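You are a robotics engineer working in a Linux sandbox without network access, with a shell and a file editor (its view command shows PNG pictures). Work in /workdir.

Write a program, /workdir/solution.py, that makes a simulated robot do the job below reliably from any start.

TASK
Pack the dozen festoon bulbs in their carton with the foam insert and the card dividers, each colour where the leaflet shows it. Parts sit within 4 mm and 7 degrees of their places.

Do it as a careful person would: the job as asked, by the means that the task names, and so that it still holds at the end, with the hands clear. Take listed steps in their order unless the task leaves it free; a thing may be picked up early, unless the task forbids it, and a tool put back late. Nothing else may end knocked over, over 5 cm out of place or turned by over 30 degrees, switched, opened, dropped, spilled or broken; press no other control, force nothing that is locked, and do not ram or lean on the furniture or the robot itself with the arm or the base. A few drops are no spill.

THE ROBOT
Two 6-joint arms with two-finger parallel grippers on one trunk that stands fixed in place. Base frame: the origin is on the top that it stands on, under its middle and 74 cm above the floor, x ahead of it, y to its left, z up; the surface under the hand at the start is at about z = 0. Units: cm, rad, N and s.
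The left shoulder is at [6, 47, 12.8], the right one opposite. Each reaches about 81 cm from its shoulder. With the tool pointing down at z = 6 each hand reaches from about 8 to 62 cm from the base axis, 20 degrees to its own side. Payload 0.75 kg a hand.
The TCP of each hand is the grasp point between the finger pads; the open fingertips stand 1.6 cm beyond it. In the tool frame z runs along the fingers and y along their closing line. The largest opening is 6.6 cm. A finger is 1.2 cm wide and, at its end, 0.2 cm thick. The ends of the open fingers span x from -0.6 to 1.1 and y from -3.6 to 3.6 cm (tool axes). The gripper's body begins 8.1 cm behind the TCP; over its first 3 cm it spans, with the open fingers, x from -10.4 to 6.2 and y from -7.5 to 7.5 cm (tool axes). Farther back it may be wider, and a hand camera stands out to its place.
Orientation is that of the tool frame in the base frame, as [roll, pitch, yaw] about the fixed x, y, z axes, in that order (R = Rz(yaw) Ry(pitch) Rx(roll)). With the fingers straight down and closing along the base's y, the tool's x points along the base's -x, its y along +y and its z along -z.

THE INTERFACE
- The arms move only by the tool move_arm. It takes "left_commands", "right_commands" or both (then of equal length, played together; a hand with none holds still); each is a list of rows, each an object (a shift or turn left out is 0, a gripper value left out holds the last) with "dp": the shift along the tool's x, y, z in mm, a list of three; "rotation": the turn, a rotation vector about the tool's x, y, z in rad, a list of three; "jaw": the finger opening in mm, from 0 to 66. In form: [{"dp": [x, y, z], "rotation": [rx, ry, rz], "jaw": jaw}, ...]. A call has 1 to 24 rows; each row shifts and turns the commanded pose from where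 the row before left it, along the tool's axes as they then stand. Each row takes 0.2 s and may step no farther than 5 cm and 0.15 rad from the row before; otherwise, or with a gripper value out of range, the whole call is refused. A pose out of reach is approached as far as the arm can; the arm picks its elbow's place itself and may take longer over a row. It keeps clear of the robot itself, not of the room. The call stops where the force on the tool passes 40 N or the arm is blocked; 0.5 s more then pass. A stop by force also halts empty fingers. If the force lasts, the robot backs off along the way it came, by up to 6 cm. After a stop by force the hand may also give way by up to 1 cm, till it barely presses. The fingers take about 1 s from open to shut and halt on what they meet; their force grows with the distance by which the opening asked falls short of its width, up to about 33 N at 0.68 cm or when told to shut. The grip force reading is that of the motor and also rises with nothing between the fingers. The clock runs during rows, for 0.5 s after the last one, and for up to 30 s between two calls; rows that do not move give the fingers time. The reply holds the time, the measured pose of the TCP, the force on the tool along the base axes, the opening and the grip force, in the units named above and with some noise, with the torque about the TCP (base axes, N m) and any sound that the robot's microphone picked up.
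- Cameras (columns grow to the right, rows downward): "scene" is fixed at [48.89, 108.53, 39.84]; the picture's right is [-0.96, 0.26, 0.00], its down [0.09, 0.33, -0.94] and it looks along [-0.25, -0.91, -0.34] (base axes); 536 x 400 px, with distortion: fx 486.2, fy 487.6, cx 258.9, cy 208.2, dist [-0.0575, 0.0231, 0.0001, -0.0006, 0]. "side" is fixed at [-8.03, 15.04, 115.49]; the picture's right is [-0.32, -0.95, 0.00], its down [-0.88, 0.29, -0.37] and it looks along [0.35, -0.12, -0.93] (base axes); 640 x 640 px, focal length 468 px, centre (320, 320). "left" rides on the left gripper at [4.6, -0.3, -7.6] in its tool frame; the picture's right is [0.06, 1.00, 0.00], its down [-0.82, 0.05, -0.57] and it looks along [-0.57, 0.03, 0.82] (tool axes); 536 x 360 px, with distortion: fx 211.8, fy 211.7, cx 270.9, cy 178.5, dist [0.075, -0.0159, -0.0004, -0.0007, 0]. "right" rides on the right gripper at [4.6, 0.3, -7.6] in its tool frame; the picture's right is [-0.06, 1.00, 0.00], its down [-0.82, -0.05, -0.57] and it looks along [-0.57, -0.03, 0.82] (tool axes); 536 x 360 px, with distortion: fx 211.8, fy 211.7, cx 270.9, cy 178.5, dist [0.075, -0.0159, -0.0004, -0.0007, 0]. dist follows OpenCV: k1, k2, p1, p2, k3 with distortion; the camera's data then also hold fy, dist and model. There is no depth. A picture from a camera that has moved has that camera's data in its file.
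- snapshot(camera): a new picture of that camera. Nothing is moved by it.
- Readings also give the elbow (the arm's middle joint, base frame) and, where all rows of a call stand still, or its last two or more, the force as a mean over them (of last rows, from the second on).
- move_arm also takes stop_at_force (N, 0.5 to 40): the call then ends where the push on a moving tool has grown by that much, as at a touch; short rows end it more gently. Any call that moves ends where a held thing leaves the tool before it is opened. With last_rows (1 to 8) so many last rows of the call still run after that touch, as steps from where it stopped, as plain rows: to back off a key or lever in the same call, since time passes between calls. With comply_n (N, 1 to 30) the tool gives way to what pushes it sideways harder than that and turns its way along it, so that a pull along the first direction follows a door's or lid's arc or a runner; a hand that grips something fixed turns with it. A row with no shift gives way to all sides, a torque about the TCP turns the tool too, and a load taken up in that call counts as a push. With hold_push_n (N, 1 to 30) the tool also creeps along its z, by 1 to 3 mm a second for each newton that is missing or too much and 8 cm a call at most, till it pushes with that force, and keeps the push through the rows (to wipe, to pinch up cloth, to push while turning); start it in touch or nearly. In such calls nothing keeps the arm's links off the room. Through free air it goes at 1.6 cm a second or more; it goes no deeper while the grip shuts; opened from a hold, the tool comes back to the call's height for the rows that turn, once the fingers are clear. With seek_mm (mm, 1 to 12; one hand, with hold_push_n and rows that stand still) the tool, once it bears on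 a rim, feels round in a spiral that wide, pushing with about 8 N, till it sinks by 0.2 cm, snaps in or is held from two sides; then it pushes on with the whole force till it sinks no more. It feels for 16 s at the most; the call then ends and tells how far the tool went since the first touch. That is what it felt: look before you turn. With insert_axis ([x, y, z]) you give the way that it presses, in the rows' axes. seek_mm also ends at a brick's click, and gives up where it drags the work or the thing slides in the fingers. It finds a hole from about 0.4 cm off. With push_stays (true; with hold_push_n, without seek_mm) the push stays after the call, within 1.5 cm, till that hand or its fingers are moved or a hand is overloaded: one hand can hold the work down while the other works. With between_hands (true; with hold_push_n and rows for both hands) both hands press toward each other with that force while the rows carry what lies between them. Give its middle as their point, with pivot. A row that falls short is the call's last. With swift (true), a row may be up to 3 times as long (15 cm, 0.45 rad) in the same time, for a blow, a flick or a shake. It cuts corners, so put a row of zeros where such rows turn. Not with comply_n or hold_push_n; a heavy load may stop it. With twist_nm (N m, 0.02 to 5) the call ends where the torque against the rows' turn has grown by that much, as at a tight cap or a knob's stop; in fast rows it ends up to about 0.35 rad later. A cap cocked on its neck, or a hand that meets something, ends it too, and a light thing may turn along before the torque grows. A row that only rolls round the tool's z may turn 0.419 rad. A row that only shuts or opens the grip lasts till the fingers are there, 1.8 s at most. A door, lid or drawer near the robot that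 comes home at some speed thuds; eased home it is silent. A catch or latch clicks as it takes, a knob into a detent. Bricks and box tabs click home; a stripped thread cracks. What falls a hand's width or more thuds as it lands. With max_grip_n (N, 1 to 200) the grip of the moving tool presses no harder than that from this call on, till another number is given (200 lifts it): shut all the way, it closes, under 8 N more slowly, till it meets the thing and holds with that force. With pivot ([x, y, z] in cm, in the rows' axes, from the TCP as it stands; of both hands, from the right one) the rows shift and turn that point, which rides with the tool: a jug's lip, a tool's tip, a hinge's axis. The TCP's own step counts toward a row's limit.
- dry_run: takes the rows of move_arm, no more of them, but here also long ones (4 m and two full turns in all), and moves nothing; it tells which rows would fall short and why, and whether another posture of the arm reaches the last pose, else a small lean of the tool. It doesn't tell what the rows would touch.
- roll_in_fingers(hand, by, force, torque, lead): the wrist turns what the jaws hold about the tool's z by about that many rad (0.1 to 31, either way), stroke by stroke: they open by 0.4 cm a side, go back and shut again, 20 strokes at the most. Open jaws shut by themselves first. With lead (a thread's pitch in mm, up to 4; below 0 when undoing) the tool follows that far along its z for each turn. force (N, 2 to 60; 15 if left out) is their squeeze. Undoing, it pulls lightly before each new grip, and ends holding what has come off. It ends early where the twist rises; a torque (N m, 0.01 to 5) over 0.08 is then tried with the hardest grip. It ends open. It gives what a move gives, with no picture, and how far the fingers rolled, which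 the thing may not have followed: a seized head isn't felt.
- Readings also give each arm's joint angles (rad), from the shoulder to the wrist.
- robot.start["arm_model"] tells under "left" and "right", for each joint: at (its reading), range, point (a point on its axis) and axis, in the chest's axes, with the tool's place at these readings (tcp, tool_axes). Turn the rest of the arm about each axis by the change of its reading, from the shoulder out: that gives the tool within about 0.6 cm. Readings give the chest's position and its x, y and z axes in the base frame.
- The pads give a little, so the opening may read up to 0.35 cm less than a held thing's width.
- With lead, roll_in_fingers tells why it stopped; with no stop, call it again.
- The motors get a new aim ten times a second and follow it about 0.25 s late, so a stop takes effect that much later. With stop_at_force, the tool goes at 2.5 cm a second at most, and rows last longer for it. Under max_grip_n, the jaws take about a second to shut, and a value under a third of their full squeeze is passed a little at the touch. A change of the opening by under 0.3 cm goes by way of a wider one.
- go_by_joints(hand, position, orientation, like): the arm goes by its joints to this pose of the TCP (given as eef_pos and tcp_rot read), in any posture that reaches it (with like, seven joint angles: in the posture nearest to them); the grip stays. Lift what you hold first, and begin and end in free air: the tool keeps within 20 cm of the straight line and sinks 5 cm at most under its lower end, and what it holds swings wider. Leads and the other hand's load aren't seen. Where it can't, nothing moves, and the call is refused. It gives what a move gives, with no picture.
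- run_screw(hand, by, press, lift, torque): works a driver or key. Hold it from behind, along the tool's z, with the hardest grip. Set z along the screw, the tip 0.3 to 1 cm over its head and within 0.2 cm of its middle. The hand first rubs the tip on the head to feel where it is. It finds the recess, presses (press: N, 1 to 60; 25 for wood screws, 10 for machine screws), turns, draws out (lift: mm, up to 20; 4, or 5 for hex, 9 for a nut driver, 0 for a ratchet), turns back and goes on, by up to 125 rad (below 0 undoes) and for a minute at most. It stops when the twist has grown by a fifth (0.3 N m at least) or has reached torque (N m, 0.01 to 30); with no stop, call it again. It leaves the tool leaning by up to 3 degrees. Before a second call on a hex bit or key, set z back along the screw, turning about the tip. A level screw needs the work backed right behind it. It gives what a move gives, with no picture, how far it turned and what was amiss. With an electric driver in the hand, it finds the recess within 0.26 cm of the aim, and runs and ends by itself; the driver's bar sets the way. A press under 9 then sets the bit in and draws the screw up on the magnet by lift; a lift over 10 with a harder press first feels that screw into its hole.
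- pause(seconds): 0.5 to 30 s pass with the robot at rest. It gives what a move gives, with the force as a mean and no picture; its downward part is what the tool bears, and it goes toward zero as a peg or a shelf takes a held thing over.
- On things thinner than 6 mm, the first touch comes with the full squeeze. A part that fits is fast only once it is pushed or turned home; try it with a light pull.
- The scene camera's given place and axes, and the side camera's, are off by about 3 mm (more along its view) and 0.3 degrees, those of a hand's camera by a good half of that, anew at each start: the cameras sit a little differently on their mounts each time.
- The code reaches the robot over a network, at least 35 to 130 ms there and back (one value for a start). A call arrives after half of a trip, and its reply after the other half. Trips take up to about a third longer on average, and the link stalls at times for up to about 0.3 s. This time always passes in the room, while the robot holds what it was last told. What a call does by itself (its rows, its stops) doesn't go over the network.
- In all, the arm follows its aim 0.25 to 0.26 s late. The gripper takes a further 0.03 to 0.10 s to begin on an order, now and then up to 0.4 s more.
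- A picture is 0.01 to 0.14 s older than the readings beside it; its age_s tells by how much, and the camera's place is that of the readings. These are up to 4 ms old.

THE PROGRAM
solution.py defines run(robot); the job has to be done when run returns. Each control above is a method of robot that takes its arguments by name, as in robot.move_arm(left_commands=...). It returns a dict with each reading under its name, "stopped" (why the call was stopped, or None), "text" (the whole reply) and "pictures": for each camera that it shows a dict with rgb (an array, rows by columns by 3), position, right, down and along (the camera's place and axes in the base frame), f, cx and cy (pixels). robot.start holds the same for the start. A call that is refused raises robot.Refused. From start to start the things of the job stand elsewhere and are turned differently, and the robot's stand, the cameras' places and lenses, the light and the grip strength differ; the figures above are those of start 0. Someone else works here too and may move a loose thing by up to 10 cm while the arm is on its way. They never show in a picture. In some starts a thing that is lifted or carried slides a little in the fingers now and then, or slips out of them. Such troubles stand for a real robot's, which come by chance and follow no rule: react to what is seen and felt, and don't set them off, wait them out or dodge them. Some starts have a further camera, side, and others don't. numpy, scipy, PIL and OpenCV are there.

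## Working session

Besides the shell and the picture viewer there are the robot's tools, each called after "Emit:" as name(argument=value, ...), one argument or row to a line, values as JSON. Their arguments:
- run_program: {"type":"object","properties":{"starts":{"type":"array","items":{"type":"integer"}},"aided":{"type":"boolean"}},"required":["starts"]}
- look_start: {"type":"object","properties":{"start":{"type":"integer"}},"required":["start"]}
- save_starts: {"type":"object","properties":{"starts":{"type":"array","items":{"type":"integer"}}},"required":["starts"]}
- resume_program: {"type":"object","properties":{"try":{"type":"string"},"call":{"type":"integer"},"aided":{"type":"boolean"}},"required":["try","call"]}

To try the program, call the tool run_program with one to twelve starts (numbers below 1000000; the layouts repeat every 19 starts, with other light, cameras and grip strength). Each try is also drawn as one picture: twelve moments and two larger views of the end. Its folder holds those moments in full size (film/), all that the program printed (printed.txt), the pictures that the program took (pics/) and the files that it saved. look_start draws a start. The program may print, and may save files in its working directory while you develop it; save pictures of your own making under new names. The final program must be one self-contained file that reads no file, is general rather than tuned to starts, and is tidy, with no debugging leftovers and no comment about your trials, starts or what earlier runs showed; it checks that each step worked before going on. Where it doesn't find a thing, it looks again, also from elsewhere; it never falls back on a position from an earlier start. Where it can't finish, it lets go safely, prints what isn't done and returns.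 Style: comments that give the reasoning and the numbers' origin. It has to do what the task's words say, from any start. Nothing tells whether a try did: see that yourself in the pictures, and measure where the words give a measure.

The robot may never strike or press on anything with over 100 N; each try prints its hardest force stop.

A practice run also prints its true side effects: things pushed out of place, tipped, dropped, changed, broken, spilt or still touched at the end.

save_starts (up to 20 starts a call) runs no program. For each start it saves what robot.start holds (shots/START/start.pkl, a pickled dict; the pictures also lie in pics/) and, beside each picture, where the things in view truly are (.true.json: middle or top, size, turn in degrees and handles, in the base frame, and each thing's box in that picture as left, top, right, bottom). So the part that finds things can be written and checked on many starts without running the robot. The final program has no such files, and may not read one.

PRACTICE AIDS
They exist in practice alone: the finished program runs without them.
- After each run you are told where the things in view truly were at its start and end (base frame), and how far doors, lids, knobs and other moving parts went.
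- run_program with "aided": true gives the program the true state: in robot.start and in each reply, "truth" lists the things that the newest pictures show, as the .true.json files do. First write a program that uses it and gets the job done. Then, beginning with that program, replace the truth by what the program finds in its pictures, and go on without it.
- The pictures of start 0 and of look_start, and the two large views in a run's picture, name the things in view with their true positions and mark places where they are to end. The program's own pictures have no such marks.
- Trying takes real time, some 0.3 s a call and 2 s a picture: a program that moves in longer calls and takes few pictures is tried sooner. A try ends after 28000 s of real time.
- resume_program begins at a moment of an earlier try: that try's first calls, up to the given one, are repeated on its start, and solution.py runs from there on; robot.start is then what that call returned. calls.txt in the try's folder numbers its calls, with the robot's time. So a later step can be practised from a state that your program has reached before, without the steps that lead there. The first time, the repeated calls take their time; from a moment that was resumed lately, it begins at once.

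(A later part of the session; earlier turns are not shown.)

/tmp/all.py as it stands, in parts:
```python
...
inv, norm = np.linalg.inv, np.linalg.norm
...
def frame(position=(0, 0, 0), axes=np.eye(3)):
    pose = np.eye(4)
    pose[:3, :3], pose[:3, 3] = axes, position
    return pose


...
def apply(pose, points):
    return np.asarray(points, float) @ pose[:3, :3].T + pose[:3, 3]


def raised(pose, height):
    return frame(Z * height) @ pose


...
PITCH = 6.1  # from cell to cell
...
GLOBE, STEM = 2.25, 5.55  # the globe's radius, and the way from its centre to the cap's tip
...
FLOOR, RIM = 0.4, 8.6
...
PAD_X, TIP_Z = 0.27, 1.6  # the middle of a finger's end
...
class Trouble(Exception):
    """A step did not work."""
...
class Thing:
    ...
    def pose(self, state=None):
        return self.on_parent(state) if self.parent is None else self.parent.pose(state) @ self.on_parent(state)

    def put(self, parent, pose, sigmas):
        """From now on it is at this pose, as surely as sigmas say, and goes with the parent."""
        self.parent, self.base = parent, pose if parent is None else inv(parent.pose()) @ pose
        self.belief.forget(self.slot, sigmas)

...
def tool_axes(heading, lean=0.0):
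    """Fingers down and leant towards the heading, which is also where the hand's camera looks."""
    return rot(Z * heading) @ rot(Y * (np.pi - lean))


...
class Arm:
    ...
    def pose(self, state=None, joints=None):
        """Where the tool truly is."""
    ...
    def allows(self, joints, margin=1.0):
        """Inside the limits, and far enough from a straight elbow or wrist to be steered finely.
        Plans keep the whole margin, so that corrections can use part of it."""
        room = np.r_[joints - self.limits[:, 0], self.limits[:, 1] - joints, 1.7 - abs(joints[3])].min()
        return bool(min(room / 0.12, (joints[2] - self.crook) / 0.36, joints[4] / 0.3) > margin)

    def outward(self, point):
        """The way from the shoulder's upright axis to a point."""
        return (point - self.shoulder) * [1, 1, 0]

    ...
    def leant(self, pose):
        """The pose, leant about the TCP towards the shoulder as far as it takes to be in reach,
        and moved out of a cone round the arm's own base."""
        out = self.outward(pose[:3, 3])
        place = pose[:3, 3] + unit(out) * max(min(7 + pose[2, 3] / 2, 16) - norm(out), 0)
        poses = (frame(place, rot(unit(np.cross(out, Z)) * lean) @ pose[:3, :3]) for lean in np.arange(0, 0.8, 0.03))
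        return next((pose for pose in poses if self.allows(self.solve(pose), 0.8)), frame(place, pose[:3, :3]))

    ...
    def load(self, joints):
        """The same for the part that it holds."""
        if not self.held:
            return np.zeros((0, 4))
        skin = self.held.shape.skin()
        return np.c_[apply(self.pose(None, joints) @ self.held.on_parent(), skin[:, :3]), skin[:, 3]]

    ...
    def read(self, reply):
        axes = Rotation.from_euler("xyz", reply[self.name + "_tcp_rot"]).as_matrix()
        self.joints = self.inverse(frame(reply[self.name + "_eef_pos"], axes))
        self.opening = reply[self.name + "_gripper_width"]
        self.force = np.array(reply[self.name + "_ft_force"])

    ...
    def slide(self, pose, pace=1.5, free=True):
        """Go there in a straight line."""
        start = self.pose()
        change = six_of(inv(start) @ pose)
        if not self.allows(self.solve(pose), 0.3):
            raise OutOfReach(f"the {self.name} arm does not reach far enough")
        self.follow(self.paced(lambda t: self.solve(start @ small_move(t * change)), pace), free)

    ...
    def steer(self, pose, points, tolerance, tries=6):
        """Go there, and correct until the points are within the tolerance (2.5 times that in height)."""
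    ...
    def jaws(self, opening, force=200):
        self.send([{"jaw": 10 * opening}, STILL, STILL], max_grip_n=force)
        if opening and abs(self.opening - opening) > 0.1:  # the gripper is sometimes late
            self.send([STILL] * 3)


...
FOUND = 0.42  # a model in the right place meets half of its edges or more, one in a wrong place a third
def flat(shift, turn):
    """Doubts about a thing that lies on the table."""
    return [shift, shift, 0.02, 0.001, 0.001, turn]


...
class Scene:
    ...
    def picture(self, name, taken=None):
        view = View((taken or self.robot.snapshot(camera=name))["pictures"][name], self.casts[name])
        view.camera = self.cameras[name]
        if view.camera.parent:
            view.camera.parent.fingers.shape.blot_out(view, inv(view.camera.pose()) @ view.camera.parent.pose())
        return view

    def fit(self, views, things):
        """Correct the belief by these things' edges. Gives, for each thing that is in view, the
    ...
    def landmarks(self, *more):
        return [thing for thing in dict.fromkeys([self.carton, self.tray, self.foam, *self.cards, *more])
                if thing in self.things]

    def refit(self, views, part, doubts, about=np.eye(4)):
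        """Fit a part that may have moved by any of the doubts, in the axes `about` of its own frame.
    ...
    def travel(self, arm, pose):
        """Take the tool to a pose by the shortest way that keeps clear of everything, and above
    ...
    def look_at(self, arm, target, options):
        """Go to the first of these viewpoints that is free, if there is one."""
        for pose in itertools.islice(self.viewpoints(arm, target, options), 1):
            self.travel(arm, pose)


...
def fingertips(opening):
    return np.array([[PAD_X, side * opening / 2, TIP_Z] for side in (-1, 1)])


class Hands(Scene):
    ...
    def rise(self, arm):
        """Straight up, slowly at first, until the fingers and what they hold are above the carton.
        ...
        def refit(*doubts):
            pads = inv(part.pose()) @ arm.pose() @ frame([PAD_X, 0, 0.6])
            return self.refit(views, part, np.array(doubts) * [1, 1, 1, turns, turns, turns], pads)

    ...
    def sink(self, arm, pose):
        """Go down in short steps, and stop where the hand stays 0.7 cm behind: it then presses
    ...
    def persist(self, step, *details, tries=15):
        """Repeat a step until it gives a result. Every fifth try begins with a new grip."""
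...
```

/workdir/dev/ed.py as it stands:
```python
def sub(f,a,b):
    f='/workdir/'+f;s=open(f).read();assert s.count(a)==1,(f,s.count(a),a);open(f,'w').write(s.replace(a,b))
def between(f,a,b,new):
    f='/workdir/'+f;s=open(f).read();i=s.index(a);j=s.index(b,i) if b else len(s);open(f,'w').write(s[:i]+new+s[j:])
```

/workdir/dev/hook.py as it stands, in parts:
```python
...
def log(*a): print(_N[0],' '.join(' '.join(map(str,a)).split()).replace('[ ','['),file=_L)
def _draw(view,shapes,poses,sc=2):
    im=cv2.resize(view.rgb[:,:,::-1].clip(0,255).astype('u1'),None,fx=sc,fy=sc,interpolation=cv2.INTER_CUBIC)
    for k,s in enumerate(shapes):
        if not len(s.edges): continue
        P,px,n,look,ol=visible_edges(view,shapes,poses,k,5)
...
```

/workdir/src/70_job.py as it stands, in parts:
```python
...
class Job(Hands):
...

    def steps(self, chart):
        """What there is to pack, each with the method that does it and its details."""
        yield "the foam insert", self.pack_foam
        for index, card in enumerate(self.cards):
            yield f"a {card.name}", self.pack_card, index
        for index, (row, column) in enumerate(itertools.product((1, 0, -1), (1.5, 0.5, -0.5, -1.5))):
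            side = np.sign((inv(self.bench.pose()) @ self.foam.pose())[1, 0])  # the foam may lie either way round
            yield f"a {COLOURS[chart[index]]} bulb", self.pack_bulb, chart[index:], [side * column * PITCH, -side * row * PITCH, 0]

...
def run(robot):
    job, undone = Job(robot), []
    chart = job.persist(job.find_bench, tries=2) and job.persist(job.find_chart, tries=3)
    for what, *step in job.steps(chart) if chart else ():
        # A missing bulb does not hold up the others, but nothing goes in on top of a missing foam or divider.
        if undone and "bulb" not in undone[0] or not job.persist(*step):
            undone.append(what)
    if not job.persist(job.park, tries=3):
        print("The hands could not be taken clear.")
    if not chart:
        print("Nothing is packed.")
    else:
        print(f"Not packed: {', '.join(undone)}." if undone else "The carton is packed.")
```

```bash
cd /workdir/dev; cat > t47.py <<'E'
import pickle,glob,numpy as np,re
for d in sorted(glob.glob('/workdir/runs/0[12][039]_start*')):
    if d.split('/')[-1][:3] not in ('019','020','023'): continue
    r=pickle.load(open(d+'/rec.pkl','rb'));L=open(d+'/log.txt').read();S={};F=None
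    modes={int(m[1]):m[2] for m in re.finditer(r'^(\d+) > (\w+)',L,re.M)}
    for n,(k,a,x) in enumerate(r,1):
        for t in x.get('truth',[]):
            if 'foam' in t['name']: F=t
        for t in x.get('truth',[]):
            if F is None: break
            o=np.array(t['centre'])-F['centre']
            if 'bulb' in t['name'] and abs(o[0])<9 and abs(o[1])<12 and t['centre'][2]<4.5:
                c=(round(o[0]/6.1),round(o[1]/6.1+.5)-.5);S.setdefault(c,[]).append((n,t['tilt']))
    for c,v in S.items():
        b=[n for n,t in v if t>4]
        if b: print(d[-11:],c,'first seen',v[0][0],'leans',b[0],modes[max(m for m in modes if m<b[0])],b[-1],'max',max(t for n,t in v),'last seen',v[-1])
E
python3 t47.py; grep -B3 -E "^(810|729) SEAT" ../runs/023_start9[13]/log.txt | cut -c1-190;  grep -B3 -E "^(741) SEAT" ../runs/019_start43/log.txt | cut -c1-190
```

```text
019_start28 (1, 0.5) first seen 407 leans 512 travel 513 max 10 last seen (513, 10)
019_start33 (1, 0.5) first seen 413 leans 525 travel 525 max 10 last seen (525, 10)
019_start34 (1, 0.5) first seen 453 leans 453 let_go 493 max 8 last seen (801, 0)
019_start40 (1, 1.5) first seen 320 leans 965 travel 967 max 10 last seen (967, 10)
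019_start40 (1, 0.5) first seen 359 leans 965 travel 967 max 10 last seen (967, 10)
019_start40 (1, -0.5) first seen 393 leans 965 travel 967 max 9 last seen (967, 9)
019_start40 (1, -1.5) first seen 429 leans 429 let_go 967 max 10 last seen (967, 10)
019_start40 (0, 1.5) first seen 472 leans 965 travel 967 max 11 last seen (967, 11)
019_start40 (0, 0.5) first seen 509 leans 965 travel 967 max 10 last seen (967, 10)
019_start40 (0, -0.5) first seen 553 leans 965 travel 967 max 10 last seen (967, 10)
019_start40 (0, -1.5) first seen 591 leans 965 travel 967 max 10 last seen (967, 10)
019_start40 (-1, 0.5) first seen 886 leans 965 travel 967 max 10 last seen (967, 10)
019_start43 (-1, 0.5) first seen 736 leans 736 let_go 846 max 9 last seen (846, 9)
023_start93 (-1, 0.5) first seen 724 leans 724 let_go 816 max 7 last seen (828, 0)
../runs/023_start91/log.txt-808 > check_bulb blue bulb t=2385
../runs/023_start91/log.txt-808 > check_seat blue bulb 0.7 t=2385
../runs/023_start91/log.txt-810 FIT le+ri ca78 tr78 lo86 lo86 sh76 sh76 sh82 bl92 fo20 | left -11.18 17.82 22.04 / 179.4 49.7 121.7 d[-0. -0. 0.] 0.0 | blue -6.25 -2.68 5.94 / 0.0 -0.0 -90.5
../runs/023_start91/log.txt:810 SEAT blue bulb -0.45 -0.24 -0.02 / 0.0 -0.0 -0.1
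--
../runs/023_start93/log.txt-727 > check_seat red bulb 0.7 t=2280
../runs/023_start93/log.txt-729 FIT le+ri ca67 tr59 lo55 lo55 sh49 sh47 sh60 re76 | left -11.28 18.14 21.91 / 179.8 49.5 122.0 d[-0.02 -0.03 -0.01] 0.1 | red b -6.22 3.44 6.07 / 0.0 0.0 -89.
../runs/023_start93/log.txt-729 FIT le+ri ca68 tr59 lo57 lo53 sh49 sh47 sh61 re79 | left -11.28 18.15 21.91 / 179.8 49.5 122.0 d[-0.02 -0.02 -0.01] 0.1 | red b -6.22 3.45 6.08 / 0.0 0.0 -89.
../runs/023_start93/log.txt:729 SEAT red bulb -0.53 0.03 0.11 / -0.0 0.0 -0.2
739 > check_bulb red bulb t=1859
739 > check_seat red bulb 0.7 t=1859
741 FIT le+ri ca75 tr77 lo68 lo44 sh42 sh65 sh78 fo4 re82 | left -11.41 18.11 21.81 / 179.4 49.2 122.2 d[0.01 0.01 -0.01] 0.0 | red b -5.69 3.06 6.04 / -0.1 -0.0 -106.5 d[0.3 -0.15 0.05] 0.0
741 SEAT red bulb -0.03 0.35 0.05 / 0.0 0.0 0.1
```

```bash
cd /workdir; python3 - <<'E'
exec(open('dev/ed.py').read())
f='src/70_job.py'
sub(f,'''    def steps(self, chart):''','''    def globe_offsets(self, bulbs):
        """How far each packed globe is from its hole's axis, seen from above: x + iy in the carton's axes."""
        def places():
            return np.array([(inv(self.carton.pose()) @ bulb.pose())[:2, 3] for bulb in bulbs]) @ [1, 1j]

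        arm, unseen, cells = self.right, set(bulbs), places() / PITCH
        holes = PITCH * (np.round(cells - 0.5j) + 0.5j)
        for bulb, hole in zip(bulbs, holes):
            bulb.put(self.carton, self.carton.pose() @ frame([hole.real, hole.imag, FLOOR + STEM]), flat(0.4, 0))
        self.travel(self.left, self.left.pose(None, self.left.home))
        for side in (-1, 1):
            options = itertools.product((0.9, 1.2), (0.1, 0.25, 0.4, 0.55), (22, 19))
            self.look_at(arm, apply(self.carton.pose(), [0, 4 * side, STEM]), options)
            view = self.picture(arm.name)
            self.refit([view], self.carton, [flat(0.1, 0.005)])
            unseen -= {bulb for bulb in bulbs if self.fit([view], [bulb]).get(bulb, 0) >= FOUND}
        if unseen:
            raise Trouble(f"a {unseen.pop().name} is not to be seen in its cell")
        # What they have in common is the foam's shift and turn, as far as its play allows.
        offsets = places() - holes
        offsets -= np.median([offsets.real, offsets.imag], axis=1).clip(-0.15, 0.15) @ [1, 1j]
        return offsets - 1j * holes * np.median((offsets / holes).imag).clip(-0.012, 0.012)

    def straighten_bulbs(self):
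        """A bulb can come to rest against its hole's edge, leaning by 7 to 10 degrees. Its globe is then
        0.5 cm or more off, an upright one's at most 0.2. A fingertip on its top draws it upright."""
        arm, bulbs = self.right, [bulb for bulb in self.bulbs if bulb.parent is self.carton]
        off, bulb = max(zip(self.globe_offsets(bulbs), bulbs), key=lambda pair: abs(pair[0]))
        if abs(off) < 0.35:
            return True
        top = bulb.pose()[:3, 3] + GLOBE * Z
        out = arm.outward(top)
        axes = arm.leant(frame(top + 7 * Z, tool_axes(np.arctan2(out[1], out[0]), 0.2)))[:3, :3]
        touch = frame(top, axes) @ frame([-PAD_X - 0.5, 0, -TIP_Z])  # with the fingertips' lower edge
        self.travel(arm, raised(touch, 4))
        self.fit([self.picture(arm.name)], self.landmarks(*bulbs))
        arm.jaws(0)
        arm.steer(raised(touch, 0.5), fingertips(0), 0.12)
        self.sink(arm, raised(touch, -0.3))
        # It rocks on its cap's tip, 7.8 cm below the top; the globe is 4.3 cm above the hole's middle.
        way = -7.8 / 4.3 * self.carton.pose()[:3, :2] @ [off.real, off.imag]
        arm.slide(frame(way) @ raised(touch, -0.3), 0.3, free=False)
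        self.rise(arm)
        return False

    def steps(self, chart):''')
sub(f,'''    if not job.persist(job.park, tries=3):''','''    if chart and not undone and not job.persist(job.straighten_bulbs, tries=10):
        print("Not all bulbs are seen to stand upright.")
    if not job.persist(job.park, tries=3):''')
E
cat dev/resume.sh dev/state.py; tail -30 runs/023_start91/log.txt | cut -c1-120 | head -14; grep None /tmp/mc1.txt; wc -l /tmp/mc1.txt
```

```text
#!/bin/bash
# resume.sh RUN CALL 'python list of step indices (0 foam, 1-5 cards, 6.. bulbs)'
cd /workdir; dev/build.sh >/dev/null
cat >> solution.py <<F
def _run(robot):
    _d='/workdir/runs/$1/';now=robot.start;robot.start=_pk.load(open(_d+'start.pkl','rb'));job=Job(robot);load_state(job,open(_d+'st$2.z','rb').read())
    for a in job.arms: a.read(now);a.aim=a.joints+a.lag(a.joints,np.zeros(6))
    chart=[0,1,2,3,2,3,0,1,1,0,3,2];S=list(job.steps(chart));todo=$3
    for k,i in enumerate(todo):
        what,*step=S[i]
        if i>5: step[1]=[chart[j-6] for j in todo[k:]]
        print(what,job.persist(*step,tries=7))
    job.persist(job.park)
F


import pickle as _pk, zlib as _zl
def _fixed_things(J): return [J.left,J.right,J.left.camera,J.right.camera,J.left.fingers,J.right.fingers,J.feet,J.bench,J.carton,J.tray,J.rack,*J.cards,J.leaflet,J.foam,J.site,*[J.cameras[n] for n in J.fixed]]
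def dump_state(J):
    A=_fixed_things(J)+J.bulbs;ix=lambda t:None if t is None else A.index(t);k=np.flatnonzero(np.diag(J.belief.cov))
    return _zl.compress(_pk.dumps(dict(mean=J.belief.mean,k=k,cov=J.belief.cov[np.ix_(k,k)],things=[ix(t) for t in J.things],
      arms=[(a.joints,a.aim,a.friction,a.opening,ix(a.held)) for a in J.arms],all=[(ix(t.parent),t.base,t.slot,getattr(t.shape,'colour',None)) for t in A[2:]])))
def load_state(J,z):
    d=_pk.loads(_zl.decompress(z));A=_fixed_things(J)
    for p,b,s,c in d['all'][len(A)-2:]: A.append(Thing(J.belief,COLOURS[c]+' bulb',BulbShape(c)));A[-1].seen_from=25
    for t,(p,b,s,c) in zip(A[2:],d['all']): t.parent,t.base,t.slot=None if p is None else A[p],b,s
    for a,(q,aim,bias,w,h) in zip(J.arms,d['arms']): a.joints,a.aim,a.friction,a.opening,a.held=q,aim,(bias if bias.ndim==1 else a.FRICTION),w,None if h is None else A[h]
    J.things=[A[k] for k in d['things']];J.belief.mean=d['mean'];J.belief.cov=np.zeros((len(d['mean']),)*2);J.belief.cov[np.ix_(d['k'],d['k'])]=d['cov']
872 > rise right t=2520
872 > park t=2520
872 > travel left t=2520
873 mv left 23 dq [-0.96 3.5 -7.29 7.25 10.59 -4.72] dp [0. 0.12 0.11] F [-4.8 0.3 -2.8] w 6.56
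873 > travel right t=2525
875 mv right 38 dq [-0.54 0.89 0.74 -1.99 -3.24 2.03] dp [0.07 -0.04 -0.05] F [5.6 1.5 0.2] w 6.6
875 END robot [-35.96 7.02 -0. -0. -0. -0.31]
875 END bench [0. 0. 0. 0. 0. 0.]
875 END carton [0.14 -0.12 -0. -0. -0. -0.2 ]
875 END tray [0.03 -0. -0.03 0.02 -0.05 -0.16]
875 END long divider [3.16 -0.24 1.98 0.96 0.02 -90.31]
875 END long divider [-2.99 -0.03 1.95 0.34 -0.01 -90.4 ]
875 END short divider [0.06 -6.32 2.93 -0.02 0.02 -0.22]
875 END short divider [0.08 -0.26 2.93 -1.1 -0.09 -0.34]
023_start87 501 0 [-19.4 -40. ] 155 room 2.3 (None, 27.0)
023_start91 635 3 [-33.9 -30.5] 183 room 1.0 (None, 28.6)
023_start77 312 3 [-24.8 -40.2] 308 room 1.9 (None, 24.9)
122 /tmp/mc1.txt
```

```bash
cd /workdir; pkill -f mc.py; cat dev/build.sh; cat dev/resume.sh; wc src/*
```

```text
#!/bin/bash
cd /workdir; cat src/*.py > solution.py; [ "$1" = final ] || cat dev/state.py dev/hook.py >> solution.py; python3 -m py_compile solution.py && wc -l solution.py
#!/bin/bash
# resume.sh RUN CALL 'python list of step indices (0 foam, 1-5 cards, 6.. bulbs)'
cd /workdir; dev/build.sh >/dev/null
cat >> solution.py <<F
def _run(robot):
    _d='/workdir/runs/$1/';now=robot.start;robot.start=_pk.load(open(_d+'start.pkl','rb'));job=Job(robot);load_state(job,open(_d+'st$2.z','rb').read())
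    for a in job.arms: a.read(now);a.aim=a.joints+a.lag(a.joints,np.zeros(6))
    chart=[0,1,2,3,2,3,0,1,1,0,3,2];S=list(job.steps(chart));todo=$3
    for k,i in enumerate(todo):
        what,*step=S[i]
        if i>5: step[1]=[chart[j-6] for j in todo[k:]]
        print(what,job.persist(*step,tries=7))
    job.persist(job.park)
F
    14     44    364 src/00_head.py
    47    131   1217 src/10_geometry.py
   300   2244  16189 src/20_edges.py
    36    271   2382 src/25_globes.py
   201   1354   9249 src/30_parts.py
   337   2218  17835 src/40_arm.py
   303   2079  17801 src/50_scene.py
    72    506   4076 src/55_ways.py
   207   1170  10224 src/60_hands.py
   518   3585  29234 src/70_job.py
  2035  13602 108571 total
```

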